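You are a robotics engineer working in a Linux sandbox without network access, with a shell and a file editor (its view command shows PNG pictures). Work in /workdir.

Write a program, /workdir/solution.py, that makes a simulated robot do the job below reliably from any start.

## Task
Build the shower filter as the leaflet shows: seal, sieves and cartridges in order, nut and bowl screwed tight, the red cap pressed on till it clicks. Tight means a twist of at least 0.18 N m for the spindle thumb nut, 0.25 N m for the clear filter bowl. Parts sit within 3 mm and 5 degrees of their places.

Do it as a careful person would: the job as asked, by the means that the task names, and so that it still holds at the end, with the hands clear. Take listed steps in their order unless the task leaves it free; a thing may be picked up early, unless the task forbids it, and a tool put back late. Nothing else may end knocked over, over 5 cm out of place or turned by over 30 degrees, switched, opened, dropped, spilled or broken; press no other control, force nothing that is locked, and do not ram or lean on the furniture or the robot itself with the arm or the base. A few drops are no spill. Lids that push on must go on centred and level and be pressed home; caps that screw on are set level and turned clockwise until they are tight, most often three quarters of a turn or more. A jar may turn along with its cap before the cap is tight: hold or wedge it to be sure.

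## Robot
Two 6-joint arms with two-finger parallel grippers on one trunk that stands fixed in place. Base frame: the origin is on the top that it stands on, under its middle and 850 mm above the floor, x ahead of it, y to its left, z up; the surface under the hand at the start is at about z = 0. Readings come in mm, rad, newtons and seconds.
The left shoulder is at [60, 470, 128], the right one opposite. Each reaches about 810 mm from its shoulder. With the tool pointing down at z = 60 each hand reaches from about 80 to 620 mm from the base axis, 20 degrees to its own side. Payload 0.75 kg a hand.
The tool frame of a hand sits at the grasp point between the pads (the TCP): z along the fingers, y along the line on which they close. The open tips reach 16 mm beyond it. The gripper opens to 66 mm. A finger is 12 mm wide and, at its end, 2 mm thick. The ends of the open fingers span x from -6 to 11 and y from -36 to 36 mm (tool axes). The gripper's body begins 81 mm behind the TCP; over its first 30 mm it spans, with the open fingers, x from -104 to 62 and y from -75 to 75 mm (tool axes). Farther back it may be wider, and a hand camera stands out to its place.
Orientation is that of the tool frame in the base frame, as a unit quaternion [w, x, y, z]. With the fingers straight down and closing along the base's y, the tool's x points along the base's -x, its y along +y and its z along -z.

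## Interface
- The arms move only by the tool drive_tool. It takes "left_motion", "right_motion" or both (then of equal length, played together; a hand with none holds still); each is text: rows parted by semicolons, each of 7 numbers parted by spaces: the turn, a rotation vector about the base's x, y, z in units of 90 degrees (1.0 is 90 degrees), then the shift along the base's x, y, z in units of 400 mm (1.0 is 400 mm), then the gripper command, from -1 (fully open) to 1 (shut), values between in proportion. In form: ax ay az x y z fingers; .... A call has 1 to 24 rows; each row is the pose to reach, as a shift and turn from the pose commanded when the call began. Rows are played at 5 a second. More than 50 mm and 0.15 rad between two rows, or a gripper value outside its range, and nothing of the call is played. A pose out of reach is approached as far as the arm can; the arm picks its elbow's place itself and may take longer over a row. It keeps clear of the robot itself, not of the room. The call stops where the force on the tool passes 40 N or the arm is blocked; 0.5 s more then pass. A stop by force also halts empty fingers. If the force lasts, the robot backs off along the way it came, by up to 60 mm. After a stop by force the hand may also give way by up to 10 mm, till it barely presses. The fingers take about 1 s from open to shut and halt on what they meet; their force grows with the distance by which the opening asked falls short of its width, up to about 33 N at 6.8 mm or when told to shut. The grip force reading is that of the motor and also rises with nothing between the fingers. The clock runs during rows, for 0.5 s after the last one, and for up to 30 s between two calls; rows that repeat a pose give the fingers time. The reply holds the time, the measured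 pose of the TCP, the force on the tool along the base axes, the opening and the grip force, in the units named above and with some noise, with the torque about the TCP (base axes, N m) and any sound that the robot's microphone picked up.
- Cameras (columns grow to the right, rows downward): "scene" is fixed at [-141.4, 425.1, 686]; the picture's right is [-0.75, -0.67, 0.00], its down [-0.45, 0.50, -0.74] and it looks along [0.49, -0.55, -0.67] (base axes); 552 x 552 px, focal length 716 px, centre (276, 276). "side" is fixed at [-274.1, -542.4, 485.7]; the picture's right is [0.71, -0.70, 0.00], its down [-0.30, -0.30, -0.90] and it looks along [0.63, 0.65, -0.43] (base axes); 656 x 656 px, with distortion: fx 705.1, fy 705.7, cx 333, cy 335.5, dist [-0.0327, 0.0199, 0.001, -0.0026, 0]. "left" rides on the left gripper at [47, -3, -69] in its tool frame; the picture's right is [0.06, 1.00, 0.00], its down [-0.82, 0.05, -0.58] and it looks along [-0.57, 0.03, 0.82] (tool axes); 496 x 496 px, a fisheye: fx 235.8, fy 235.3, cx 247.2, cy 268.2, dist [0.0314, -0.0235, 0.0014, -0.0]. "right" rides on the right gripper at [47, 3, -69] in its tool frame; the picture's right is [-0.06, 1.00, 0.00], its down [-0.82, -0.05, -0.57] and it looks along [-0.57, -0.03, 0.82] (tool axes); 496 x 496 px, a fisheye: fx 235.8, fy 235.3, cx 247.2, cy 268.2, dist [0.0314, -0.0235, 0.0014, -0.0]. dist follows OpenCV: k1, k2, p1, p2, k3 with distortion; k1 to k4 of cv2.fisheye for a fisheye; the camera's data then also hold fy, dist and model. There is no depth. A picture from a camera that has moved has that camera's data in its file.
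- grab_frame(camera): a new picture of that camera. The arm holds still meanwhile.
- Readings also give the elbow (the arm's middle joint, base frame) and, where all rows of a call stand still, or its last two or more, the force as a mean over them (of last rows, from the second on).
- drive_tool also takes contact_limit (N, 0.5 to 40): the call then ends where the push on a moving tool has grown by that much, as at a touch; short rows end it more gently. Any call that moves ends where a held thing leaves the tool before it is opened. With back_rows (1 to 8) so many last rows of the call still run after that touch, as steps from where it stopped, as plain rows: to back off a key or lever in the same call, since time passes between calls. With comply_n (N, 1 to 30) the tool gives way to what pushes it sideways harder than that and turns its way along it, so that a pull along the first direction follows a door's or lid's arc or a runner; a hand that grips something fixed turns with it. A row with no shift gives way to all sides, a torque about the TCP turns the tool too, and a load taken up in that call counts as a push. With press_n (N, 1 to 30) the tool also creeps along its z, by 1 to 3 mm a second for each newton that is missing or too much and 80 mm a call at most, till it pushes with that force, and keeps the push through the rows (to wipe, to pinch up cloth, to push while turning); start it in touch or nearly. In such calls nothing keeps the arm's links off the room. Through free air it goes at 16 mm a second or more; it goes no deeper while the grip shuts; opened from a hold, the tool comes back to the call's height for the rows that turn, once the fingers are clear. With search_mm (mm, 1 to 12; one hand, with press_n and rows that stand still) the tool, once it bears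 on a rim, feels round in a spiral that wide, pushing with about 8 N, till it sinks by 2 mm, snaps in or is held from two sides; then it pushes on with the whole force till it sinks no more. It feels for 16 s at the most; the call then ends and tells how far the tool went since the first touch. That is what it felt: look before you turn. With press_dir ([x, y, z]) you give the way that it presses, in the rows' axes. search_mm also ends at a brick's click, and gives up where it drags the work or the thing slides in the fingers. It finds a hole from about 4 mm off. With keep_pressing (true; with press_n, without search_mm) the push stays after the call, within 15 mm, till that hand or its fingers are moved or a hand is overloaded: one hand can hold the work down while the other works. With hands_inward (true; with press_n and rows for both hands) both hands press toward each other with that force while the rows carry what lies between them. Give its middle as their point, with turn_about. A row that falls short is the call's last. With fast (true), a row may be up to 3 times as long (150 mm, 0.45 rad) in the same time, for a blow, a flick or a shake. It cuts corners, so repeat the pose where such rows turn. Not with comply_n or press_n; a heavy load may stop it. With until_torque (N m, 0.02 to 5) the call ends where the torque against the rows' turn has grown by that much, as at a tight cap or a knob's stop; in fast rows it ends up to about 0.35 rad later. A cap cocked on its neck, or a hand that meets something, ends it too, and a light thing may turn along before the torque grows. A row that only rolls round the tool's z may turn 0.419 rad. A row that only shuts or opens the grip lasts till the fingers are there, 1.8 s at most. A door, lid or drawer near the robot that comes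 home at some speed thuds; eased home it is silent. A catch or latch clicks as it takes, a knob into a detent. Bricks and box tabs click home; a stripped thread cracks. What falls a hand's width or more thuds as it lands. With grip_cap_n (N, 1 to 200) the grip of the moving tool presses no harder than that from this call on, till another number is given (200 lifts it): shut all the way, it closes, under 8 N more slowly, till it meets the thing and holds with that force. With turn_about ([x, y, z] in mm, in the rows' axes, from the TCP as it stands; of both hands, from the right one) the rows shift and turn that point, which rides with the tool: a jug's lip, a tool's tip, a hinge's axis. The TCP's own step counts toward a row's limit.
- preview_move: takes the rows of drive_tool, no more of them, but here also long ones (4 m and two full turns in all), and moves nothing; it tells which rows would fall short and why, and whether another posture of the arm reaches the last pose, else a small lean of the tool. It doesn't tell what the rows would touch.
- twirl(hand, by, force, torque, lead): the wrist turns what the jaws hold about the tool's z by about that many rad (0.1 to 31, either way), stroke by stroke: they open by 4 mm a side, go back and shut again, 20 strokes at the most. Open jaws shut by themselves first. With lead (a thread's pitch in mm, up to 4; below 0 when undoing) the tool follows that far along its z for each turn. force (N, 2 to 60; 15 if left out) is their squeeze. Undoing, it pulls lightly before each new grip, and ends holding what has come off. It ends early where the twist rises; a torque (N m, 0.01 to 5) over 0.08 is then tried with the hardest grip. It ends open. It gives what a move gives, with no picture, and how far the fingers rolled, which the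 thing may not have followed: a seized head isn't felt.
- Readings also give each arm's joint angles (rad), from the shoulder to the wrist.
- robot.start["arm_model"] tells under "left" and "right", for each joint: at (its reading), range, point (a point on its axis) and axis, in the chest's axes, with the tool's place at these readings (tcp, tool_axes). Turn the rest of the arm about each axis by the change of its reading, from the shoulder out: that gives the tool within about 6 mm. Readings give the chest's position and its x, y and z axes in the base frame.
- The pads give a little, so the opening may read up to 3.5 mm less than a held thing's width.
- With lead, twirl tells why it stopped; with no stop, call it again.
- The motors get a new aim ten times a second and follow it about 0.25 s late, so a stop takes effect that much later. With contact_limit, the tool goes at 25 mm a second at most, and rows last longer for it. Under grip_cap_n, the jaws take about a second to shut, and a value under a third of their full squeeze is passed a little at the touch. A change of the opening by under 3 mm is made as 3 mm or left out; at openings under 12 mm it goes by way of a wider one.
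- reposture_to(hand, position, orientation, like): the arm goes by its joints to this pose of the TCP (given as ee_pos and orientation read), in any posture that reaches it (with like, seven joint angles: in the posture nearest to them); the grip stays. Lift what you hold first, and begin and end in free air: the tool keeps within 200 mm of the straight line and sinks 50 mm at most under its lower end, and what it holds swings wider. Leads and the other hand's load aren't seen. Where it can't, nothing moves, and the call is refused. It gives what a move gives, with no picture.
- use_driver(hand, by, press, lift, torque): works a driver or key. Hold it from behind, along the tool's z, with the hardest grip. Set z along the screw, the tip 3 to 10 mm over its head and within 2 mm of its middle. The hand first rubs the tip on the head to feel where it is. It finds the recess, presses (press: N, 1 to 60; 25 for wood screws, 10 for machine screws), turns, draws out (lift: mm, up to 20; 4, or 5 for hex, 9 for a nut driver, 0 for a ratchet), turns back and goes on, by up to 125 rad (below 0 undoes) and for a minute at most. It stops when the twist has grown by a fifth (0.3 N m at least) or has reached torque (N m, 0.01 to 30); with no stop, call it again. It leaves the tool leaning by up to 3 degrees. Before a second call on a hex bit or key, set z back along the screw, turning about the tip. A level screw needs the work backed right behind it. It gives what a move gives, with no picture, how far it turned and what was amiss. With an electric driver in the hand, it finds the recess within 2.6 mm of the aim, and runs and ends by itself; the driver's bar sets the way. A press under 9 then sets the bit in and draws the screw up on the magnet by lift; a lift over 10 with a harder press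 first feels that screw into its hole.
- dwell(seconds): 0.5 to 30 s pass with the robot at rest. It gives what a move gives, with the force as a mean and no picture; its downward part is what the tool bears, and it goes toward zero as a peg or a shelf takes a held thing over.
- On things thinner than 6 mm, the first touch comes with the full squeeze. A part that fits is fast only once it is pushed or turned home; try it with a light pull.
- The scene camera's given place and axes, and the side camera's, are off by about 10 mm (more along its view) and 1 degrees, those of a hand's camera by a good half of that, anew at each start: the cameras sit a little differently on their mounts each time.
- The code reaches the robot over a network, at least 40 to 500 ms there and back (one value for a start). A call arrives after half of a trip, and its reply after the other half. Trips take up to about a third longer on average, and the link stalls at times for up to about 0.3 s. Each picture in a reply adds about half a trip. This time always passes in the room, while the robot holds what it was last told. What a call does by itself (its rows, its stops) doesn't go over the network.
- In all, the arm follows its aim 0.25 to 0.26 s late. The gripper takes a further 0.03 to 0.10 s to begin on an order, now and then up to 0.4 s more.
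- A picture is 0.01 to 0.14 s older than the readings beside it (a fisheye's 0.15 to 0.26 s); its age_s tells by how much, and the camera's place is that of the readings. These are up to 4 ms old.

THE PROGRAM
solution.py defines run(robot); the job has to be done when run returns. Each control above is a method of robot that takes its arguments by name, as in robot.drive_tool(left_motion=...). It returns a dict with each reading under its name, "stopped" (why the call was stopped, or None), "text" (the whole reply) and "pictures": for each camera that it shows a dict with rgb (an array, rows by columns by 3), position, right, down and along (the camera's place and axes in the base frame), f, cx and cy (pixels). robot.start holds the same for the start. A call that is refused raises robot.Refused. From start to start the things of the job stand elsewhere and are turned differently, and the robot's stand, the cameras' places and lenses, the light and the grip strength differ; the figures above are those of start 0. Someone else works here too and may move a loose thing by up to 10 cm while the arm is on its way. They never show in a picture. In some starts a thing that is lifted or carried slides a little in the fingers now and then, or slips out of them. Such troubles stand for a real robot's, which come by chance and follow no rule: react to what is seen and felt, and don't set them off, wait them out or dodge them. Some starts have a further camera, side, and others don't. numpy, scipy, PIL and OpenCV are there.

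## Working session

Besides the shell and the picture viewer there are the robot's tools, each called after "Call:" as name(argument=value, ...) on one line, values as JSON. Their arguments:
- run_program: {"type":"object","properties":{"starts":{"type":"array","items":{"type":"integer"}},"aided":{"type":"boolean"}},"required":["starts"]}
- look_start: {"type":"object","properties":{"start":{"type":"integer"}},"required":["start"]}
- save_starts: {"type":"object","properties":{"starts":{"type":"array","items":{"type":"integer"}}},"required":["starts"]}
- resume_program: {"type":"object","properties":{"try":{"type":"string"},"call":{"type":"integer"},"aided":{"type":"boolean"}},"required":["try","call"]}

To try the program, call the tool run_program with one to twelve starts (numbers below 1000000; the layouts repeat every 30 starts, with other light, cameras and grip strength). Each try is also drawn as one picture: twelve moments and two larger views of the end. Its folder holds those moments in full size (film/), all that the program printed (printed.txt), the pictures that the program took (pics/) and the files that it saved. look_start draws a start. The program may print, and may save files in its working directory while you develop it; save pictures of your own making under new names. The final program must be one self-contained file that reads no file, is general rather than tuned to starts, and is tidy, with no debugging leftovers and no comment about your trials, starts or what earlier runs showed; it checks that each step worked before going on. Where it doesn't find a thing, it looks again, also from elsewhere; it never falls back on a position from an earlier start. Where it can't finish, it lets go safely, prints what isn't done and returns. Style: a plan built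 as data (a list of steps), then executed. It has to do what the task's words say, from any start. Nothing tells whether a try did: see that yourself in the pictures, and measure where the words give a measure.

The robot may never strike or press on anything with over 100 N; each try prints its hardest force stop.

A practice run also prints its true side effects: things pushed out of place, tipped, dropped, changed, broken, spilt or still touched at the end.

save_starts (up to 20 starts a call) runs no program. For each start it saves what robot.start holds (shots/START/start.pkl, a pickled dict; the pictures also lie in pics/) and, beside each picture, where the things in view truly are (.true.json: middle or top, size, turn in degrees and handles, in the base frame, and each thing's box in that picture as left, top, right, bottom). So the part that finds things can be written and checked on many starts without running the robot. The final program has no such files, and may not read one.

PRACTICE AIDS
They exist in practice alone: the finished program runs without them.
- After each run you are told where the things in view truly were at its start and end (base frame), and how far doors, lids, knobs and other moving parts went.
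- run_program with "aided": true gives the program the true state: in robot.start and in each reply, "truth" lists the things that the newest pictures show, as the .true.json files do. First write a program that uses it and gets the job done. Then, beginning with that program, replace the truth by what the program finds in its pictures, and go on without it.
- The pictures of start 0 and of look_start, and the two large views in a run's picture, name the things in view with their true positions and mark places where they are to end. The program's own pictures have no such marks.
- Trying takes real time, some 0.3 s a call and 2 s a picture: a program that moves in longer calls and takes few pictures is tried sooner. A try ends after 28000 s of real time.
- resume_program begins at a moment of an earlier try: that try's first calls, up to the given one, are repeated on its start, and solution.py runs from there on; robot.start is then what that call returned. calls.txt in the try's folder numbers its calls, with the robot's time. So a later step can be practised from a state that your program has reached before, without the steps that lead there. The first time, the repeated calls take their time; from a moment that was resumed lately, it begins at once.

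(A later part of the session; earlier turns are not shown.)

```bash
cd /workdir; cat src/d_shape.py src/e_scene.py
```

```text
# ---------------------------------------------------------------- round things

NEAR, FAR, BOTH = (0.0,), (np.pi,), (0.0, np.pi)
STANDING = vec(3, 3, 0.3, 1e-4, 1e-4, 1e-4)
PORT_HEIGHT, FLANGE_TOP, BOSS_TOP, SPINDLE_TOP = 15.0, 30.0, 44.0, 142.0


class Shape:
    """A round thing's visible lines.

    rims are (radius, height, halves, shade), with shade 1 where the inside is the brighter
    side, -1 the darker, 0 either. walls and solids are (radius, low, high); solids hide lines.
    """

    def __init__(self, rims=(), walls=(), solids=()):
        self.rims, self.walls, self.solids = list(rims), list(walls), list(solids)

    def __add__(self, other):
        return Shape(self.rims + other.rims, self.walls + other.walls, self.solids + other.solids)

    def raised(self, z):
        walls, solids = ([(r, low + z, high + z) for r, low, high in part] for part in (self.walls, self.solids))
        return Shape([(r, height + z, *rest) for r, height, *rest in self.rims], walls, solids)

    def cover(self):
        """The shape as something that only hides other things."""
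        return Shape(solids=self.solids)

    def hides(self, points, eye):
        """Whether the solids hide these points from the eye, all in the shape's own axes."""
        ray, hidden = eye - points, np.zeros(len(points), bool)
        nearest = -(points * ray)[:, :2].sum(1) / (norm(ray[:, :2]) ** 2 + 1e-9)
        for radius, low, high in self.solids:
            ends = np.sort((vec(low + 0.6, high - 0.6) - points[:, 2:]) / (ray[:, 2:] + 1e-9)).clip(0, 1)
            closest = points + ray * nearest.clip(*ends.T)[:, None]
            hidden |= (ends[:, 1] > ends[:, 0]) & (norm(closest[:, :2]) < radius - 0.9)
        return hidden

    def outline(self, foot, axis, eye):
        """Points, tangents, shades and line numbers of what the eye sees, in runs of four."""
        up = (eye - foot) @ axis
        away = max(norm(eye - foot - up * axis), 1e-3)
        front = (eye - foot - up * axis) / away
        rows = [np.zeros((0, 8))]
        for k, (radius, height, halves, shade) in enumerate(self.rims):
            count = 4 * int(np.clip(radius * 0.4, 2, 8))
            for middle in halves:
                if middle == 0 or (up - height) * radius > 0.8 * away:
                    out = flat(middle + np.pi * ((np.arange(count) + 0.5) / count - 0.5))
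                    rows.append(np.c_[radius * out + height * UP, np.cross(UP, out), [[shade, k]] * count])
        for k, (radius, low, high) in enumerate(self.walls, len(self.rims)):
            count = 4 * int(np.clip((high - low) / 8, 1, 8))
            for sign in (1, -1) if away > 1.5 * radius else ():
                points = radius * flat(sign * np.arccos(radius / away)) + np.linspace(low, high, count)[:, None] * UP
                rows.append(np.c_[points, [[0, 0, sign, 0, k]] * count])
        rows = np.vstack(rows)
        hidden = self.hides(rows[:, :3], vec(away, 0, up)).reshape(-1, 4).any(1)
        rows, axes = rows[~np.repeat(hidden, 4)], np.array([front, np.cross(axis, front), axis])
        return foot + rows[:, :3] @ axes, rows[:, 3:6] @ axes, rows[:, 6], rows[:, 7].astype(int)


def colour_step(inside, outside, shade):
    """The strength of an edge between two colours, nil where the wrong side is the brighter."""
    step = inside - outside
    return norm(step) / np.sqrt((inside + outside).sum(-1) + 60) * 25 * (shade * step.sum(-1) >= 0)


def lattice(reach, step, axes=np.eye(3)):
    """Shifts on a grid within reach along each of the axes."""
    ticks = [np.arange(-(r // s), r // s + 1) * s for r, s in zip(reach, step * np.ones(3))]
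    return np.stack(np.meshgrid(*ticks), -1).reshape(-1, 3) @ axes.T


def outline_scores(view, shape, foot, axis, shifts):
    """How well a shape's outline shows in a picture, for each of these shifts."""
    points, tangents, shades, _ = shape.outline(foot, axis, view.eye)
    if not len(points):
        return np.zeros(len(shifts))
    normal = view.across(points, tangents)[1]
    uv = view.pixels(points + shifts[:, None])
    a, b = (view.sample(uv + k * normal).reshape(len(uv), -1, 4, 3).mean(2) for k in (-1.2, 1.2))
    step = colour_step(a, b, shades[::4]) * view.sees(points + shifts[:, None]).reshape(len(uv), -1, 4).all(2)
    return (step / (step + 25)).mean(1)


def fit(views, shape, foot, axis, spread):
    """Fit a shape to its edges: its foot, its axis and the share of its outline that agrees.

    spread is how far the shift and the turn may be off along the base's axes.
    """
    prior, change = np.diag(np.asarray(spread, float) ** -2.0), np.zeros(6)
    for reach in (4, 3) * int(norm(foot - views[0].eye) < 130) + (2.5, 2, 1.5, 1.5):
        place, along = foot + change[:3], turn(change[3:]) @ axis
        H, b, agree = prior.copy(), prior @ change, []
        for view in views:
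            points, tangents, shades, _ = shape.outline(place, along, view.eye)
            if not len(points):
                continue
            seen = view.sees(points)
            planes, score, _ = view.edges(points, tangents, reach, lambda a, b: colour_step(a, b, shades[:, None]))
            miss, slopes = view.misses(points, planes)
            weight = seen * score ** 2 / (score ** 2 + 20 ** 2) * cauchy(miss, reach / 3) / 0.7 ** 2
            J = np.hstack([slopes, np.cross(points - place, slopes)])
            H, b = H + J.T * weight @ J, b + J.T @ (weight * miss)
            agree += list(((score > 6) & (np.abs(miss) < 0.8))[seen])
        change -= np.linalg.solve(H, b)
    return foot + change[:3], turn(change[3:]) @ axis, np.sum(agree) / max(len(agree), 12)


def match(views, shape, foot, axis, shifts, spread, tries=3):
    """Fit a shape from the shifts at which its outline shows best; a fit far from foot has to be clearly better."""
    scores = sum(outline_scores(view, shape, foot, axis, shifts) for view in views)
    fits = []
    for reach in [1.5] + [np.inf] * tries:
        best = shifts[np.where(norm(shifts) < reach, scores, -2).argmax()]
        fits.append(fit(views, shape, foot + best, axis, spread))
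        scores[norm(shifts - best) < 1.3] = -1
    return max(fits, key=lambda found: found[2] - 0.012 * min(norm(found[0] - foot), 10))


SIEVE_SHAPE = Shape([(17.9, 8, NEAR, 1), (17.95, 8, FAR, 0), (4.2, 8, BOTH, -1), (17.85, 0, NEAR, 0)],
                    [(17.9, 1, 7)], [(18, 0, 8)])
SIEVE_CLOSE_UP = Shape([(17.5, 7.6, NEAR, 1), (17, 8.5, FAR, 0), (4.2, 8.1, BOTH, -1), (17.9, 0, NEAR, 0)],
                       [(17.9, 1, 7)], [(17.5, 0, 8)])
CARTRIDGE_SHAPE = Shape([(18.1, 21.3, NEAR, 1), (18, 21.8, FAR, 0), (3.9, 22.2, BOTH, -1), (17.9, 0.8, NEAR, 0)],
                        [(17.9, 1, 21)], [(17.9, 0, 22)])
CARTRIDGE_CLOSE_UP = Shape([(17.3, 21.8, NEAR, 1), (16.9, 22.1, FAR, 0), (4.3, 21.9, BOTH, -1), (17.6, 0.2, NEAR, 0),
                            (17.3, 3.5, NEAR, 1)], [(17.8, 4, 19)], [(17.5, 0, 22)])
SEAL_SHAPE = Shape([(27.2, 4.9, FAR, -1), (27.2, 0.3, NEAR, -1), (22.4, 4.9, NEAR, 1), (22.4, 0.2, FAR, 1)])
NUT_SHAPE = Shape([(12.8, 13.9, BOTH, 0), (3.8, 14, BOTH, -1), (12.6, 4.8, NEAR, 0), (7.5, 0, NEAR, 0)],
                  [(13, 5, 13)], [(13, 4, 14), (7.5, 0, 4.6)])
NIPPLE_SHAPE = Shape([(8.5, 118.4, NEAR, 1), (8.6, 121.3, FAR, 1), (4, 129.9, BOTH, 0)], [(4.7, 123, 129)],
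                     [(8.7, 118, 121.5), (4.7, 121, 130)])
BOWL_SHAPE = NIPPLE_SHAPE + Shape([(27.8, 1.4, NEAR, 0), (24.6, 114.9, FAR, -1)], [(28.2, 1, 13), (25.6, 20, 108)],
                                  [(27.5, 0, 14)])
CAP_SHAPE = Shape([(8.9, 13.4, NEAR, 0), (6.5, 15.4, FAR, 0), (8.7, 0.3, NEAR, 0)], [(8.7, 1, 12)], [(8.8, 0, 13)])
HEAD_SHAPE = Shape([(30.7, 30.8, BOTH, 0), (20.8, 44.7, BOTH, 0), (3.1, 142, BOTH, 0)], [(3.8, 48, 141)],
                   [(21.5, 30, 44), (4.5, 44, 141)])


# ---------------------------------------------------------------- finding the parts

CELL, SIGHT, SURE = 2.0, 360.0, 0.5
PAPER = vec(-0.2, 0.3)
TABLE = lattice((240, 460, 0), CELL).reshape(461, 241, 3) + vec(280, 0, 0)


def tint(rgb):
    """Redness, blueness and brightness on a log scale."""
    r, g, b = np.moveaxis(rgb + 10, -1, 0)
    return np.log(np.stack([r / g, b / g, (r + g + b) / 3], -1))


def tints(view, points):
    """The tints at these points against that of the table, and whether the points show."""
    uv = view.pixels(TABLE[::6, ::6])
    table = view.sample(uv)[view.shows(uv)]
    uv = view.pixels(points)
    return tint(view.sample(uv)) - tint(np.median(table[warmth(table) > 10], 0)), view.shows(uv)


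@dataclass(eq=False)
class Part:
    """A loose round part.

    Its face is the ring (inner, outer, height) that shows its colour; rests are the heights it can have in a tray;
    close_up is its shape as a hand sees it between its own fingers, where that differs.
    """

    name: str
    shape: Shape
    radius: float
    height: float
    face: tuple
    colour: tuple
    leeway: tuple = (0.08, 0.1, 0.3)
    rests: tuple = (TRAY_FLOOR,)
    close_up: Shape = None

    def likeness(self, tints):
        return np.exp(-0.5 * (((tints - self.colour) / self.leeway) ** 2).sum(-1))

    def looks_right(self, view, foot):
        """How well the colour of the face fits, with the part standing here."""
        inner, outer, height = self.face
        ring = flat(np.arange(24) * np.pi / 12) * (inner + outer) / 2
        colours, seen = tints(view, foot + UP * height + ring)
        return np.percentile(self.likeness(colours)[seen], 70) if seen.sum() > 5 else 0.0

    def supports(self, view, near):
        """The heights at which the part can stand here, going by the colour of the ground before it."""
        toward = np.arctan2(*(view.eye - near)[1::-1]) + np.linspace(-1.5, 1.5, 16)
        colours, seen = tints(view, at_height(near, TRAY_FLOOR) + flat(toward) * (self.radius + 7))
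        teal, wood = np.sum(seen & (colours[:, 0] < -0.42)), np.sum(seen & (norm(colours[:, :2]) < 0.15))
        return self.rests * int(teal >= wood) + (0.0,) * int(wood >= teal)

    def spots(self, view, count=4):
        """Where a picture shows patches of this part's colour and size, off the leaflet, the best first."""
        inner, outer, height = self.face
        colours, seen = tints(view, TABLE + UP * (height + TRAY_FLOOR))
        r = norm(lattice((40, 40, 0), CELL)).reshape(41, 41)
        face, around = (r >= inner) & (r <= outer), np.abs(r - self.radius - 6) < 3
        kernel = face / face.sum() - 0.7 * around / around.sum()
        score = cv2.filter2D((self.likeness(colours) * seen).astype(np.float32), -1, kernel)
        peaks = (score == cv2.dilate(score, np.ones((11, 11)))) & (score > 0.08)
        peaks &= norm(TABLE - view.eye) < SIGHT
        paper = (np.abs(colours[..., :2] - PAPER) < 0.13).all(-1) & seen
        peaks &= cv2.blur(1.0 * paper, (55, 55)) < 0.6 * cv2.blur(1.0 * seen, (55, 55))
        return TABLE[peaks][np.argsort(-score[peaks])[:count]] + UP * TRAY_FLOOR


SEAL = Part("seal ring", SEAL_SHAPE, 27.5, 5, (23, 27, 7), (-0.3, 0.3, -1.0), (0.15, 0.12, 0.35),
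            (TRAY_FLOOR, 11.0))
LOWER_SIEVE = Part("lower sieve", SIEVE_SHAPE, 18, 8, (6, 16, 8), (-0.2, 0.33, -0.05), close_up=SIEVE_CLOSE_UP)
UPPER_SIEVE = replace(LOWER_SIEVE, name="upper sieve")
WHITE = Part("white cartridge", CARTRIDGE_SHAPE, 18, 22, (6, 16, 22), (-0.19, 0.3, 0.34), (0.09, 0.12, 0.15),
             close_up=CARTRIDGE_CLOSE_UP)
BLACK = replace(WHITE, name="black cartridge", colour=(-0.19, 0.33, -0.85), leeway=(0.08, 0.1, 0.3))
ORANGE = replace(WHITE, name="orange cartridge", colour=(0.3, -0.24, 0.0), leeway=(0.1, 0.13, 0.3))
NUT = Part("thumb nut", NUT_SHAPE, 13.5, 14, (5, 11, 14), (-0.03, -0.38, -0.06), (0.16, 0.22, 0.45))
BOWL = Part("bowl", BOWL_SHAPE, 27.5, 130, (22, 27, 8), (-0.68, 0.48, -0.9), (0.2, 0.14, 0.35))
CAP = Part("red cap", CAP_SHAPE, 9, 16, (0, 7, 13), (0.6, 0.3, -0.5), (0.22, 0.13, 0.4))
HEAD = Part("filter head", HEAD_SHAPE, 31, SPINDLE_TOP, (21, 30, 29), (-0.2, 0.32, -0.5), (0.1, 0.12, 0.9), (0.0,))
LOOK_ALIKES = {WHITE: LOWER_SIEVE, LOWER_SIEVE: WHITE, UPPER_SIEVE: WHITE}
PARTS = (SEAL, LOWER_SIEVE, WHITE, BLACK, ORANGE, UPPER_SIEVE, NUT, BOWL, CAP)


def hand_points(opening):
    """Points on and in the gripper and the wrist, in tool axes."""
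    def taper(near, far, counts):
        boxes = np.linspace(near, far, counts[2])
        return np.array([(x, y, z) for x0, x1, y0, y1, z in boxes
                         for x in np.linspace(x0, x1, counts[0]) for y in np.linspace(y0, y1, counts[1])])

    finger = np.vstack([taper((-1, 9, 0, 3, 16), (-18, 18, 0, 19, -25), (4, 2, 8)),
                        taper((-18, 18, 0, 19, -25), (-30, 25, 0, 42, -80), (4, 3, 6))]) + vec(0, opening / 2, 0)
    return np.vstack([finger, finger * vec(1, -1, 1),
                      taper((35, 64, -20, 20, -58), (35, 64, -20, 20, -80), (3, 4, 2)),
                      taper((-104, 62, -75, 75, -81), (-104, 62, -75, 75, -111), (12, 11, 2)),
                      taper((-45, 45, -45, 45, -125), (-45, 45, -45, 45, -240), (6, 6, 8))])


class Scene:
    """Where the head and the loose parts stand, and at what heights the others sit on the head."""

    def __init__(self, trays=()):
        self.trays, self.places, self.fitted, self.ports = trays, {}, {}, -np.pi / 2

    @property
    def head(self):
        return self.places[HEAD]

    @property
    def loose(self):
        return [part for part in PARTS if part not in self.fitted]

    @property
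    def tallest(self):
        return max([SPINDLE_TOP] + [z + part.height for part, z in self.fitted.items()])

    def shape(self, part):
        return self.assembly() if part is HEAD else part.shape

    def assembly(self, but=None):
        """The head with what sits on it; an edge that two parts share counts once."""
        shape, feet = HEAD_SHAPE, {part: z for part, z in self.fitted.items() if part is not but}
        for part, z in feet.items():
            piece = part.shape.raised(z)
            piece.rims = [rim for rim in piece.rims if rim[0] < 15 or rim[1] == z or rim[1] not in feet.values()]
            shape += piece
        return shape

    def confirm(self, views, part, near, reach=6):
        """How sure it is that the part stands about here, and just where."""
        found, ray = [], near + UP * part.face[2] - views[0].eye
        for z in part.supports(views[0], near):
            start = near + ray * (z - near[2]) / ray[2] * (part is not HEAD)
            foot, _, share = match(views, self.shape(part), at_height(start, z), UP,
                                   lattice((reach, reach, 0), 0.8), STANDING, 2)
            colour = max(part.looks_right(view, foot) for view in views)
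            found.append((share * colour ** 0.25, at_height(foot, z)))
        return max(found, key=lambda item: item[0])

    def in_sight(self, view, part):
        rim = self.places[part] + UP * part.face[2] + flat(np.arange(8) * np.pi / 4) * part.radius
        return norm(rim - view.eye).max() < SIGHT and view.shows(view.pixels(rim)).mean() > 0.8

    def could_stand(self, view, part, spot):
        """Whether a spot is free for a part, and not just something tall seen against the table."""
        for other, place in self.places.items():
            rival, tall = other.colour == part.colour or other is HEAD, other.height > max(100, part.height)
            if other is not part and rival and norm((spot - place)[:2]) < other.radius + part.radius - 8:
                return False
            if tall and self.shape(other).hides(spot[None] + UP * part.face[2] - place, view.eye - place)[0]:
                return False
        return True

    def is_other(self, view, part, foot, sureness):
        """Whether a part that looks much the same fits this place better."""
        other = LOOK_ALIKES.get(part)
        return other and self.confirm([view], other, foot + UP * (part.face[2] - other.face[2]))[0] > sureness

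    def find(self, view, part, ruled_out=()):
        """Look for a part where it last stood, then all over the picture; returns whether it shows."""
        found = []
        if part in self.places and self.in_sight(view, part):
            found.append(self.confirm([view], part, self.places[part]))
        if not found or found[0][0] < SURE + 0.15:
            for spot in part.spots(view):
                if self.could_stand(view, part, spot):
                    sureness, foot = self.confirm([view], part, spot)
                    found.append((sureness - 0.05, foot))
        for sureness, foot in sorted(found, key=lambda item: -item[0]):
            say('   find', part.name, round(sureness, 2), foot, len(found))  # dbg
            if sureness < SURE:
                break
            if all(norm((foot - place)[:2]) > 12 for place in ruled_out) and not self.is_other(view, part, foot, sureness):
                self.places[part] = foot
                return True
        return False

    def review(self, view, but=None):
        """Bring the places of the things that a picture should show up to date."""
        for part in [HEAD] * (HEAD not in self.places) + sorted(self.loose, key=lambda part: -part.height):
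            if part is not but and (part not in self.places or self.in_sight(view, part)):
                self.find(view, part)

    def find_ports(self, views):
        """Find the heading of the head's brass ports, the one from its left port to its middle."""
        headings = np.radians(np.arange(-180, 0, 1.0))
        along, across = flat(headings)[:, None], flat(headings + np.pi / 2)[:, None]
        spots = lattice((3, 9, 0), (3, 1.5, 1)) + vec(44, 0, 0)
        points = spots[:, :1] * along + spots[:, 1:2] * across
        score = 0
        for view in views:
            colours, seen = tints(view, self.head + UP * PORT_HEIGHT + np.hstack([points, -points]))
            score += (np.clip(-colours[..., 1] - 0.15, 0, 0.3) * seen).mean(1)
        self.ports = headings[score.argmax()]

    def clearance(self, points, *but):
        """How far these points stay from the head, the trays' rims and the loose parts."""
        posts = [(self.places[part], part.radius, self.places[part][2] + part.height)
                 for part in self.loose if part in self.places and part not in but]
        if HEAD not in but:
            posts += [(self.head, 31, BOSS_TOP), (self.head, 28 if BOWL in self.fitted else 19, self.tallest)]
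            posts += [(self.head + flat(self.ports) * r, 13, 28) for r in (-40, 40)]
        gaps = [np.maximum(norm((points - place)[:, :2]) - radius, points[:, 2] - top) for place, radius, top in posts]
        for tray in self.trays:
            beyond = (np.abs((points - at_height(tray, 0)) @ turn(UP * tray[2]))[:, :2] - TRAY_HALF).max(1)
            gaps.append(np.maximum(np.abs(beyond + 2) - 2, points[:, 2] - TRAY_RIM))
        return np.min(gaps)
```

```bash
cd /workdir; cat src/f_cell.py; cat dev/dbg.py; cat mk; cat dev/e41.py
```

```text
# ---------------------------------------------------------------- both arms at the table

TIP = vec(8.7, 0, 16)


@dataclass
class Grip:
    """A way to take a part. Its foot lies at offset (ahead, left, up) from the fingertips' corner."""

    lean: float
    opening: float
    force: float
    offset: tuple
    widths: tuple

    def foot(self):
        return TIP + vec(*self.offset) @ attitude(0.0, self.lean)

    def hover(self, part):
        """How far over their place the fingers are still clear of the part."""
        return max(22, part.height + self.offset[2] + 3)


class Hold:
    """A part in a hand, with its foot and its axis in tool axes."""

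    def __init__(self, arm, part, grip, origin):
        self.arm, self.part, self.grip, self.origin = arm, part, grip, origin
        p, self.attitude = arm.pose()
        self.foot, self.axis = (origin - p) @ self.attitude, UP @ self.attitude
        self.foot[1] = grip.foot()[1]

    def pose(self, place, R):
        """The tool pose, close to R, that has the part upright with its foot at a place."""
        R = turn(np.cross(R @ self.axis, UP)) @ R
        return place - R @ self.foot, R

    def place(self):
        p, R = self.arm.pose()
        return p + R @ self.foot

    def cover(self):
        return self.part.shape.cover().raised(self.place()[2])

    def measure(self, views):
        """See how the part sits in the fingers; the first picture is the holding hand's own."""
        tcp, R = views[0].tcp, views[0].tool
        for reach in (4, 14):
            foot, axis, share = match(views, self.part.close_up or self.part.shape, tcp + R @ self.foot, R @ self.axis,
                                      lattice((reach, 1, reach), 0.6, R), [3, 3, 3, 0.08, 0.08, 0.08], 5)
            if share > 0.6:
                break
        say('   in hand', (foot - tcp) @ R, 'change', (foot - tcp) @ R - self.foot, (axis @ R - self.axis) * 57.3, round(share, 2), self.arm.opening)  # dbg
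        if share < 0.35 or not self.grip.widths[0] < self.arm.opening < self.grip.widths[1]:
            raise Mishap(f"the {self.part.name} does not sit in the fingers as it should")
        self.foot, self.axis = (foot - tcp) @ R, axis @ R


class Cell:
    """Both arms at the table: calibrating, looking, travelling and picking up."""

    CALIBRATION = ((10, 70, 230, 0.6, 0, 0), (0, 110, 200, 0, 0.6, 0), (-30, 0, 190, -0.3, 0.3, 0.7),
                   (20, -20, 200, 0.5, 0.1, -0.6), (-20, 20, 190, 0, 0, 0))
    LOOKOUTS = ((260, 190), (220, 40), (330, 80), (140, 200), (330, 300), (180, 330))

    def __init__(self, robot):
        self.robot, self.scene, self.hold = robot, Scene(), None
        self.left, self.right = self.arms = [Arm(robot, hand) for hand in HANDS]
        self.first_views = [arm.view(robot.start["pictures"][arm.name]) for arm in self.arms]
        for view in self.first_views:
            find_mount(view)

    def other(self, arm):
        return self.right if arm is self.left else self.left

    def calibrate(self):
        """Find how the arms and their cameras really stand, and where everything lies."""
        for arm in self.arms:
            arm.jump(arm.q)
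        self.park(self.right)
        views, trays = list(self.first_views), []
        for arm, view in zip(self.arms, self.first_views):
            trays.append(self.seek_tray(arm, view))
            for ahead, inward, z, swing, lean, roll in self.CALIBRATION:
                p = at_height(trays[-1], z) + vec(ahead, -arm.side * inward, 0)
                self.travel(arm, p, attitude(arm.radial(p) + swing * arm.side, lean, roll))
                views.append(arm.look())
            self.park(arm)
        survey = Survey(self.arms, trays)
        survey.add(views, (30, 20, 12, 6, 3, 2))
        say('trays', survey.trays, [survey.agreement(view) for view in views])  # dbg
        if np.median([survey.agreement(view) for view in views]) < 50:
            raise Mishap("the trays do not show well enough to calibrate the arms")
        self.scene = Scene(survey.trays)
        for view in (views[1], views[0], views[-5], views[2], views[-1], views[6]):
            self.scene.review(view)
        self.locate(HEAD)
        for arm in self.arms:
            self.watch(arm)
            survey.add([arm.look()])
        self.inspect()
        say('places', {p.name: f for p, f in self.scene.places.items()})  # dbg

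    def seek_tray(self, arm, view):
        tray = find_tray(view, arm.side)
        for x, y in self.LOOKOUTS:
            if tray is None:
                self.look_from(arm, vec(x, y * arm.side, 0))
                tray = find_tray(arm.look(), arm.side)
        if tray is None:
            raise Mishap(f"no tray shows on the {arm.name}")
        return tray

    def travel(self, arm, p, R, hang=25.0):
        """Go to a pose over the top of everything; the hand's load hangs so far below its TCP."""
        safe = self.scene.tallest + 14 + hang
        p0, R0 = arm.pose()
        poses = [(at_height(p0, safe), R0)] * int(p0[2] < safe - 6) + [(at_height(p, safe), R)] * int(p[2] < safe - 6)
        arm.go(*poses, (p, R))

    def park(self, arm):
        arm.spread(66)
        self.travel(arm, vec(200, 330 * arm.side, 260), attitude(-0.8 * arm.side))

    def make_room(self, arm, place):
        """Park the other hand if it is in this one's way at a place."""
        if norm((self.other(arm).pose()[0] - place)[:2]) < 180:
            self.park(self.other(arm))

    def look_from(self, arm, place):
        arm.spread(66)
        self.make_room(arm, place)
        self.travel(arm, at_height(place, 210), attitude(arm.radial(place), 0.3))

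    def facing(self, arm):
        """A hand's heading at the head: the two hands see it from about square to each other."""
        return arm.radial(self.scene.head) - (0.4 if arm is self.right else 0.0)

    def watch(self, arm, away=110, swing=0.0):
        """Post an empty hand where its camera sees the head from the side."""
        heading = self.facing(arm) + swing + (0.15 if arm is self.left else 0.0)
        p = at_height(self.scene.head, self.scene.tallest + 38) - flat(heading) * away
        if norm(arm.pose()[0] - p) > 20 or arm.opening < 60:
            arm.spread(66)
            self.travel(arm, p, attitude(heading, 0.6))

    def look_both(self, arm):
        """Pictures from this hand and from the other one, which has this hand in its way."""
        own, other = arm.look(), self.other(arm).look()
        other.facing = own
        return [own, other]

    def inspect(self, swing=0.0):
        """Look at the head with both empty hands; returns the pictures."""
        for _ in range(3):
            for arm in self.arms:
                self.watch(arm, swing=swing)
            views = [arm.look() for arm in self.arms]
            if self.follow_head(views):
                return views
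        raise Mishap("the head does not show clearly")

    def locate(self, part, afresh=False, ruled_out=()):
        """Where a part stands; if that is not known, look for it all over the table."""
        if part in self.scene.places and not afresh:
            return self.scene.places[part]
        side = np.sign(self.scene.places.get(part, -np.ones(3))[1])
        for arm in sorted(self.arms, key=lambda arm: arm.side != side):
            if self.hold and self.hold.arm is arm:
                continue
            for x, y in self.LOOKOUTS:
                self.look_from(arm, vec(x, y * arm.side, 0))
                if self.scene.find(arm.look(), part, ruled_out):
                    return self.scene.places[part]
        raise Mishap(f"the {part.name} is nowhere to be seen")

    def track_head(self, views, cover=Shape()):
        """Measure the head's place in these pictures, where cover may hide some of it."""
        scene, shape = self.scene, self.scene.assembly() + cover
        foot, _, share = match(views, shape, scene.head, UP, lattice((12, 12, 0), 0.8), STANDING * vec(1, 1, 3, 1, 1, 1))
        say('   head', foot, 'moved', foot - scene.head, round(share, 2))  # dbg
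        if BOWL in scene.fitted and share > 0.38:
            nipple = NIPPLE_SHAPE.raised(scene.fitted[BOWL]) + shape.cover()
            foot = match(views, nipple, foot, UP, lattice((2.4, 2.4, 0), 0.4), [1, 1, 1, 1e-4, 1e-4, 1e-4])[0]
            say('   nipple', foot)  # dbg
        if share > 0.38:
            scene.places[HEAD] = at_height(foot, 0)
        return share > 0.38

    def follow_head(self, views, cover=Shape()):
        """Find the head wherever it stands now; returns whether that is about where it stood."""
        before = self.scene.head
        if self.track_head(views, cover):
            return True
        if not any(self.scene.find(view, HEAD) for view in views):
            self.locate(HEAD, afresh=True)
        say('   head went', self.scene.head - before)  # dbg
        return False

    def choose_grasp(self, part, grip, foot):
        """The hand and the tool pose that take a part with the most room around them."""
        points, grasps = hand_points(grip.opening), []
        for arm in self.arms:
            natural = arm.radial(foot) - (0.5 if arm is self.right and grip.lean else 0.0)
            for swing in np.arange(-1.8, 1.81, 0.3):
                R = attitude(natural + swing, grip.lean)
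                p = foot - R @ grip.foot()
                room = self.scene.clearance(p + points @ R.T, part)
                grasps.append((min(room, 8) - 2 * abs(swing) - 4 * (arm.side * (foot[1] + 60) < 0), arm, p, R))
        for _, arm, p, R in sorted(grasps, key=lambda grasp: -grasp[0]):
            path = arm.easy_path((at_height(p, max(p[2] + 60, 190)), R), (p - flat(arm.radial(p)) * 12, R))
            if path:
                self.make_room(arm, foot)
                if arm.keeps_clear(path):
                    return arm, p, R
        raise Mishap(f"the {part.name} is out of reach")

    def approach(self, part, grip):
        """Bring a hand to just over a part, following it if it has been moved."""
        scene, lost, ruled_out = self.scene, False, []
        for _ in range(6):
            foot = self.locate(part, lost, ruled_out)
            arm, p, R = self.choose_grasp(part, grip, foot)
            arm.spread(66)
            self.travel(arm, at_height(p + R[:, 0] * part.height * 0.6, max(p[2] + 90, scene.tallest + 38)), R)
            above = arm.look()
            scene.review(above, but=part)
            lost = not scene.find(above, part, ruled_out)
            if lost:
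                ruled_out.append(foot)
            if lost or norm((scene.places[part] - foot)[:2]) > 12:
                continue
            chosen, p, R = self.choose_grasp(part, grip, scene.places[part])
            if chosen is not arm:
                continue
            arm.go((at_height(p, arm.pose()[0][2]), R), (p + UP * (grip.hover(part) + 23), R))
            near = arm.look()
            sureness, foot = scene.confirm([near, above], part, scene.places[part])
            say('  close up', part.name, foot, foot - scene.places[part], round(sureness, 2))  # dbg
            if sureness > SURE - 0.1 and fit([near], part.shape, foot, UP, STANDING)[2] > 0.3:
                scene.places[part] = foot
                return arm, foot - R @ grip.foot(), R
        raise Mishap(f"the {part.name} does not show clearly")

    def pick(self, part, grip):
        """Take a part, lift it and see that it is in the hand."""
        arm, p, R = self.approach(part, grip)
        arm.spread(grip.opening)
        arm.settle(p + UP * grip.hover(part), R, 0.7)
        arm.go((p + UP * 8, R), step=4)
        arm.go((p, R), step=2, free=False)
        state(arm, 'down', p)  # dbg
        arm.set_fingers(0, grip.force)
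        state(arm, 'shut', p)  # dbg
        self.hold = Hold(arm, part, grip, self.scene.places[part])
        arm.go((p + UP * 15, R), step=5)
        arm.go((p + UP * 45, R))
        self.hold.measure([arm.look()])
        return self.hold

    def put_back(self, hold):
        """Stand a held part where it was taken."""
        arm = hold.arm
        p, R = hold.pose(hold.origin + UP, hold.attitude)
        self.make_room(arm, p)
        self.travel(arm, p + UP * 25, R, hang=p[2] + 20)
        for height in range(20, -1, -4):
            arm.go((p + UP * height, R), step=2, free=False)
            if arm.push() > 6 and arm.pose()[0][2] > p[2] + height + 2:
                break
        self.let_go(arm, hold.grip.opening)

    def let_go(self, arm, opening):
        """Open the fingers and draw the hand out upward."""
        if arm.way_back:
            self.watch(self.other(arm))
        arm.set_fingers(opening)
        if self.hold and self.hold.arm is arm:
            self.hold = None
        arm.rise()

    def recover(self):
        """After a mishap: put back what is still held, and free both hands."""
        for arm in reversed(self.arms):
            if self.hold and self.hold.arm is arm and arm.opening > self.hold.grip.widths[0]:
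                p, R = arm.pose()
                arm.go((p + UP * 12, R), step=4, free=False)
            else:
                self.let_go(arm, min(arm.opening + 16, 66))
            arm.jump(arm.q)
        if self.hold:
            self.put_back(self.hold)
import pickle, builtins
class Rec:
    "records all calls for offline replay"
    def __init__(s, robot): s._r = robot; s.start = robot.start; s.Refused = robot.Refused; s.log = [('start', {}, s._strip(robot.start))]; s.notes = []
    def _strip(s, o): return {k: (v if k != 'pictures' else {c: {a: b for a, b in p.items() if a != 'rgb'} for c, p in v.items()}) for k, v in o.items()}
    def __getattr__(s, name):
        f = getattr(s._r, name)
        def g(**kw):
            o = f(**kw); s.log.append((name, kw, s._strip(o)))
            if o.get('heard'): say('HEARD', len(s.log) - 1, o['heard'])
            if o.get('stopped'): say('STOPPED', len(s.log) - 1, o['stopped'][:150])
            return o
        return g
    def dump(s): pickle.dump(s.log, open('log.pkl', 'wb'))
_out = None
def say(*a):
    global _out
    if _out is None: _out = open('out.txt', 'w')
    builtins.print(*a, file=_out, flush=True)
np.set_printoptions(precision=1, suppress=True, linewidth=200)

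class _P(pickle.Pickler):
    def persistent_id(s, o):
        if isinstance(o, Rec): return 'robot'
        if isinstance(o, np.ndarray) and o.size > 200000: return 'big'
    def reducer_override(s, o):
        if isinstance(o, type) and globals().get(o.__name__) is o: return (eval, (o.__name__,))
        return NotImplemented
def checkpoint(obj, robot, name):
    with open('ck_%s.pkl' % name, 'wb') as f: _P(f).dump(obj)
    say('CHECKPOINT', name, len(robot.log) - 1); robot.dump()
def restore(path, robot):
    class U(pickle.Unpickler):
        def persistent_load(s, pid): return robot if pid == 'robot' else None
        def find_class(s, m, n):
            if n == 'eval': return lambda k: globals()[k]
            return super().find_class(m, n)
    j = U(open(path, 'rb')).load(); by = {p.name: p for p in (*PARTS, HEAD)}
    j.scene.places = {by[p.name]: f for p, f in j.scene.places.items()}; j.scene.fitted = {by[p.name]: z for p, z in j.scene.fitted.items()}; j.tight = {by[p.name] for p in j.tight}
    if j.hold: j.hold.part = by[j.hold.part.name]
    return j

def state(a, tag, p=None):
    say(' ', len(a.robot.log) - 1, a.name[0], tag, a.pose()[0] - (0 if p is None else p), 'F', np.array(a.reply[a.name + '_contact_force']), 'M', np.array(a.reply[a.name + '_moment']) * 100, 'w', a.opening, a.reply[a.name + '_grip_force'], a.reply['stopped'] or '', a.reply.get('heard') or '')
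def truth(robot, *names):
    for n, kw, o in robot.log[::-1]:
        if o.get('pictures'):
            for t in o.get('truth', []):
                if any(k in t['name'] for k in names): say('   truth', t['name'], t['centre'], t['foot_top_z'], 'yaw', t['yaw'], 'tilt', t['tilt'], {k: v for k, v in t.items() if k not in ('name', 'centre', 'size', 'foot_top_z', 'yaw', 'tilt', 'box', 'boxes')} or '')
            break
#!/bin/bash
cd /workdir; cat src/*.py dev/dbg.py "$@" > solution.py; python3 -m py_compile solution.py

def run(robot):
    robot = Rec(robot)
    job = restore('/workdir/runs/038_start13/ck_s2.pkl', robot)
    for a in job.arms: a.read(robot.start)
    step = PLAN[2]
    hold = job.pick(step.part, step.way); arm = hold.arm
    p, R = job.enter(hold, job.carry_over(hold, step.height), SPINDLE_TOP, (1, 4, 7))
    for attempt in range(40):
        aside = flat(2.4 * attempt) * 0.4 * np.sqrt(attempt % 20)
        arm.go((p + aside + UP * 135, R), step=3, free=False)
        arm.go((p + aside + UP * 129, R), step=2, free=False)
        before = arm.pose()[0] - p
        arm.go((p + aside + UP * 119, R), step=2, free=False)
        after = arm.pose()[0] - p
        say(attempt, 'aside', aside[:2], 'before', before, 'after', after, 'push', arm.push(), 'CAUGHT' if after[2] > 123.5 else '')
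        if attempt % 10 == 9:
            arm.go((p + UP * 135, R), step=3, free=False)
            views = job.look_both(arm); hold.measure(views); job.track_head(views, hold.cover()); say('off', hold.place() - job.scene.head)
    robot.dump()
```

```bash
cd /workdir; for s in 113 115; do echo == $s; awk '/STEP screw the nut/,/STEP set the bowl/' runs/041_start$s/out.txt | cut -c1-330; done
```

```text
== 113
STEP screw the nut tight 0
   head [282.  -51.    0.9] moved [0.1 0.  0.9] 0.58
  408 l holding, ports -115 [-0.9  0.7 -2.3] F [-1.   0.1  0.6] M [ -1. -11.  11.] w 23.7 20.6  
   head [281.5 -50.6   0.6] moved [-0.6  0.4  0.6] 0.51
  417 r rolled 2.39 [-0.6 -0.6 -1.4] F [0.1 1.8 2.1] M [-13.  10.   5.] w 24.3 11.5  
  428 r rolled 2.39 [ 0.  -0.4 -1.2] F [-1.  -1.6  0. ] M [-4.  8.  2.] w 24.3 11.8  
  434 r rolled 2.39 [-0.1  0.   0.3] F [-0.4 -2.6  0. ] M [7. 5. 5.] w 24.3 11.5  
  441 r rolled 2.39 [ 0.1 -0.2 -0.2] F [ 0.7  0.6 -0.8] M [10.  7.  3.] w 24.3 12.1  
  447 r rolled 2.39 [-0.2  0.2  1.4] F [-1.3 -3.5 -0.7] M [17.  0.  4.] w 24.5 10.3  
  459 r rolled 2.39 [-0.2 -0.1  0.8] F [-0.5  1.2  0.4] M [-7.  8.  3.] w 24.5 10.8  
  465 r rolled 2.39 [ 0.1  0.4 -0.1] F [-0.3  0.7  0.7] M [-11.  11.   1.] w 24.3 11.9  
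  471 r rolled 2.39 [ 0.7  1.2 -0.1] F [-0.5 -0.1  0.1] M [-18.   7.   2.] w 24.5 10.1  
  479 r rolled 2.39 [-0.6  0.4 -0.1] F [-0.9 -0.6 -0.8] M [14.  8.  8.] w 24.3 11.7  
  485 r rolled 2.39 [-0.2  0.3 -1.2] F [ 0.7 -2.2 -0.1] M [-15.   5.   6.] w 24.3 11.5  
  491 r rolled 2.39 [ 0.1  0.3 -1.6] F [ 1.1 -0.6 -0.1] M [4. 5. 3.] w 24.3 12.2  
  497 r rolled 2.39 [ 0.   0.8 -1.2] F [-2.3 -5.7 -0.4] M [16. -6.  1.] w 24.5 11.6  
  505 r rolled 2.39 [-0.9  0.2 -0.4] F [-2.   0.6 -0.8] M [ 1. 10.  2.] w 24.3 11.6  
  511 r rolled 2.39 [-0.2 -0.1  0.2] F [-0.9 -1.9 -0.3] M [-4.  9.  2.] w 24.5 11.7  
  517 r rolled 2.40 [-0.3  0.1  0.7] F [1.2 1.8 3.8] M [-9. 11.  6.] w 24.5 11.7  
STOPPED 523 stopped in row 18 (right hand): the torque grew by the amount asked; the commanded pose is now the measured one
  523 r rolled 2.32 [-0.4  0.1  0.4] F [1.3 1.9 4.3] M [-17.   8. -11.] w 24.3 11.8 stopped in row 18 (right hand): the torque grew by the amount asked; the commanded pose is now the measured one 
  twists 0.31000000000000005 [0.14, 0.17, 0.15, 0.16, 0.17, 0.21, 0.22, 0.24, 0.19, 0.24, 0.23, 0.25, 0.3, 0.2, 0.29, 0.3, 0.29, 0.3, 0.27, 0.32, 0.31, 0.3, 0.25, 0.26, 0.28, 0.24, 0.24, 0.25, 0.31, 0.27, 0.25, 0.25, 0.25, 0.19, 0.21, 0.25, 0.24, 0.0, 0.14, 0.2, 0.04, 0.19, 0.18, 0.19, 0.18] 
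  575 r rolled 0.87 [-0.4 -1.8  0.5] F [-2.6 -2.7 -0.7] M [-9.  7. 18.] w 17.4 20.1  
STOPPED 586 stopped in row 4 (right hand): the torque grew by the amount asked; the commanded pose is now the measured one
  586 r rolled 0.31 [ 0.9 -2.6 -1.7] F [1.6 1.6 5.2] M [ -6.   5. -10.] w 23.7 11.4 stopped in row 4 (right hand): the torque grew by the amount asked; the commanded pose is now the measured one 
STOPPED 627 stopped in row 1 (right hand): the held thing left the tool; the commanded pose is now the measured one
MISHAP stopped in row 1 (right hand): the held thing left the tool; the commanded pose is now the measured one
STEP screw the nut tight 1
STOPPED 628 stopped in row 1 (right hand): the held thing left the tool; the commanded pose is now the measured one
MISHAP stopped in row 1 (right hand): the held thing left the tool; the commanded pose is now the measured one
STEP screw the nut tight 2
   head [277.8 -46.5   1.2] moved [-3.7  4.2  1.2] 0.48
  651 l holding, ports -123 [-0.2 -0.2  0.8] F [ 4.4 -3.3  0. ] M [ 8.  8. -8.] w 23.7 20.3  
   head [277.8 -46.1   0.5] moved [0.  0.4 0.5] 0.48
STOPPED 661 stopped in row 5 (right hand): the torque grew by the amount asked; the commanded pose is now the measured one
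  661 r rolled 0.40 [-1.3  1.2 -1.5] F [0.5 4.3 4.4] M [-14.   1. -18.] w 24.5 11.5 stopped in row 5 (right hand): the torque grew by the amount asked; the commanded pose is now the measured one 
  twists 0.31500000000000006 [0.18, 0.17, 0.19, 0.16, 0.15, 0.14, 0.17, 0.14, 0.12, -0.01, 0.04, 0.02, 0.03, 0.05, 0.04, 0.05, 0.05, 0.05, 0.1, 0.15, 0.14, 0.19, 0.21, 0.24, 0.23, 0.23, 0.25, 0.25, 0.26, 0.26, 0.27, 0.27, 0.28, 0.29, 0.29, 0.26, 0.25, 0.29, 0.24, 0.25, 0.23, 0.25, 0.28, 0.2, 0.21] 
  714 r rolled 0.87 [-2.  -0.3 -0.4] F [-0.1  0.   2.3] M [-4. -4. 21.] w 24.8 19.8  
STOPPED 721 stopped in row 5 (right hand): the torque grew by the amount asked; the commanded pose is now the measured one
  721 r rolled 0.49 [ 1.2 -2.5 -0.6] F [1.3 1.7 5.1] M [-8.  4.  1.] w 19.8 10.9 stopped in row 5 (right hand): the torque grew by the amount asked; the commanded pose is now the measured one 
STOPPED 767 stopped in row 1 (right hand): the held thing left the tool; the commanded pose is now the measured one
MISHAP stopped in row 1 (right hand): the held thing left the tool; the commanded pose is now the measured one
STEP screw the nut tight 3
   head [275.3 -42.2   1. ] moved [-2.5  3.9  1. ] 0.49
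  789 l holding, ports -131 [-1.  -0.2 -0.3] F [-0.2  2.3 -0.9] M [ 6.  8. -3.] w 23.7 20.2  
   head [274.9 -41.9   0.5] moved [-0.5  0.3  0.5] 0.47
STOPPED 801 stopped in row 3 (right hand): the torque grew by the amount asked; the commanded pose is now the measured one
  801 r rolled 0.05 [-0.6 -0.3  0.3] F [1.3 2.2 2.5] M [-11.   5. -10.] w 26.2 12.3 stopped in row 3 (right hand): the torque grew by the amount asked; the commanded pose is now the measured one 
  twists 0.31500000000000006 [0.21, 0.18, 0.29, 0.27, 0.25, 0.26, 0.25, 0.27, 0.26, 0.2, 0.23, 0.17, 0.25, 0.24, 0.08, 0.12, 0.02, 0.0, 0.06, 0.02, 0.06, 0.07, 0.08, 0.09, 0.17, 0.11, 0.14, 0.18, 0.15, 0.2, 0.19, 0.19, 0.21, 0.09, 0.14, 0.17, 0.27, 0.27, 0.28, 0.27, 0.24, 0.28, 0.4, 0.37] 
   head [271.1 -38.6   0.8] moved [-3.8  3.3  0.8] 0.54
  sits thumb nut [-0.1  0.4  0.5] [-0.8  1.8 57.3] 0.62 0.57
   truth filter head [271.0, -37.0, 71.0] [0.0, 142.0] yaw -137.0 tilt 0 
   truth spindle thumb nut [271.0, -37.0, 133.0] [126.0, 140.0] yaw -130.0 tilt 0 
CHECKPOINT s9 863
STEP set the bowl on the head 0
== 115
STEP screw the nut tight 0
   head [294.7 -55.    1. ] moved [0. 0. 1.] 0.59
  463 l holding, ports -87 [ 0.2 -0.3  0.1] F [ 1.1 -0.2  0. ] M [ 1.  0. -6.] w 23.7 21.5  
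   head [295.2 -55.2   0.9] moved [ 0.5 -0.2  0.9] 0.49
  476 r rolled 2.40 [-0.4 -0.  -0.2] F [-2.2 -5.3 -1.3] M [10. -7.  5.] w 25.3 10.7  
  482 r rolled 2.39 [-0.1  0.1  0.4] F [-0.1 -2.5 -0.3] M [13. -2.  7.] w 24.8 11.1  
  488 r rolled 2.39 [ 0.3  0.2 -0.1] F [ 1.  -1.6 -0.5] M [ 4. -1.  5.] w 24.6 10.8  
  494 r rolled 2.39 [-0.1 -0.1 -1.4] F [-1.6 -4.1 -1.2] M [12. -5.  8.] w 24.6 11.1  
  503 r rolled 2.40 [-0.3  0.3 -0.6] F [1.  2.1 2.8] M [-10.   7.   7.] w 24.6 10.8  
  516 r rolled 2.39 [ 0.1  0.1 -0.4] F [-0.2 -0.4 -0.3] M [3. 4. 5.] w 24.6 10.3  
  522 r rolled 2.40 [0.4 0.4 0.5] F [ 0.5 -3.  -0.6] M [ 0. -4.  6.] w 24.6 10.1  
  528 r rolled 2.40 [0.1 0.3 0.3] F [-0.3 -1.4  0.5] M [  6. -11.   3.] w 24.6 10.7  
  534 r rolled 2.39 [ 0.3  0.2 -1.1] F [-0.3 -2.9  0. ] M [17. -5.  3.] w 24.6 10.8  
  550 r rolled 2.39 [-0.6 -0.9 -3.1] F [ 0.4  1.6 -0.3] M [-8.  9.  5.] w 24.6 10.2  
  557 r rolled 2.40 [-0.1 -0.4  0.4] F [1.8 2.7 3. ] M [-14.  11.   5.] w 24.6 10.9  
  563 r rolled 2.39 [-0.4 -0.9  1.1] F [ 0.5  0.3 -0.1] M [-8.  7.  2.] w 24.6 10.5  
  573 r rolled 2.40 [-0.2 -0.2 -0.9] F [-0.7 -2.1 -0.8] M [ 13. -10.   3.] w 24.6 10.9  
  579 r rolled 2.40 [ 0.2 -0.  -0.4] F [0.3 0.3 0.2] M [-2.  3.  4.] w 24.6 10.5  
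  585 r rolled 2.39 [ 0.4 -0.  -0.5] F [1.4 2.5 2.3] M [-8. 15.  5.] w 24.6 10.3  
STOPPED 591 stopped in row 17 (right hand): the torque grew by the amount asked; the commanded pose is now the measured one
  591 r rolled 2.07 [ 0.4  0.4 -1.4] F [1.5 2.1 4.5] M [ -8.  14. -13.] w 24.6 10.7 stopped in row 17 (right hand): the torque grew by the amount asked; the commanded pose is now the measured one 
  twists 0.33 [0.14, 0.18, 0.18, 0.19, 0.2, 0.19, 0.25, 0.22, 0.24, 0.26, 0.28, 0.25, 0.22, 0.21, 0.18, 0.24, 0.18, 0.16, 0.19, 0.18, 0.17, 0.14, 0.1, 0.13, 0.09, 0.09, 0.1, -0.03, -0.02, 0.03, -0.01, 0.06, 0.08, 0.13, 0.16, 0.21, 0.2, 0.26, 0.28, 0.3, 0.3, 0.33, 0.36, 0.3, 0.33] 
  649 r rolled 0.88 [-0.9 -0.  -0.5] F [-1.6 -3.7  0.7] M [  6. -12.  33.] w 24.4 22.3  
STOPPED 655 stopped in row 3 (right hand): the torque grew by the amount asked; the commanded pose is now the measured one
  655 r rolled 0.06 [-1.9  0.7 -2.4] F [1.9 3.3 5. ] M [-15.   1. -12.] w 24.6 10.9 stopped in row 3 (right hand): the torque grew by the amount asked; the commanded pose is now the measured one 
STOPPED 701 stopped in row 1 (right hand): the held thing left the tool; the commanded pose is now the measured one
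MISHAP stopped in row 1 (right hand): the held thing left the tool; the commanded pose is now the measured one
STEP screw the nut tight 1
   head [292.8 -53.4   0.9] moved [-2.4  1.8  0.9] 0.47
  724 l holding, ports -88 [1.8 0.4 1.4] F [-2.5  1.9  0. ] M [10. -4. 10.] w 23.7 22.7  
   head [294.  -53.4   1.3] moved [ 1.2 -0.1  1.3] 0.45
STOPPED 738 stopped in row 3 (right hand): the torque grew by the amount asked; the commanded pose is now the measured one
  738 r rolled 0.12 [ 0.7 -1.5 -0.4] F [1.7 3.  5.8] M [-27.  11.  -6.] w 24.6 10.2 stopped in row 3 (right hand): the torque grew by the amount asked; the commanded pose is now the measured one 
  twists 0.31500000000000006 [-0.08, 0.07, 0.1, 0.14, 0.17, 0.23, 0.3, 0.28, 0.31, 0.34, 0.35] 
   head [294.3 -57.6   1.1] moved [ 0.3 -4.2  1.1] 0.53
  sits thumb nut [ 0.1 -0.6  0.8] [ 0.1 -1.  57.3] 0.63 0.48
   truth filter head [292.0, -59.0, 71.0] [0.0, 142.0] yaw -89.0 tilt 0 
   truth spindle thumb nut [292.0, -59.0, 133.0] [126.0, 140.0] yaw -97.0 tilt 0 
CHECKPOINT s9 772
STEP set the bowl on the head 0
```

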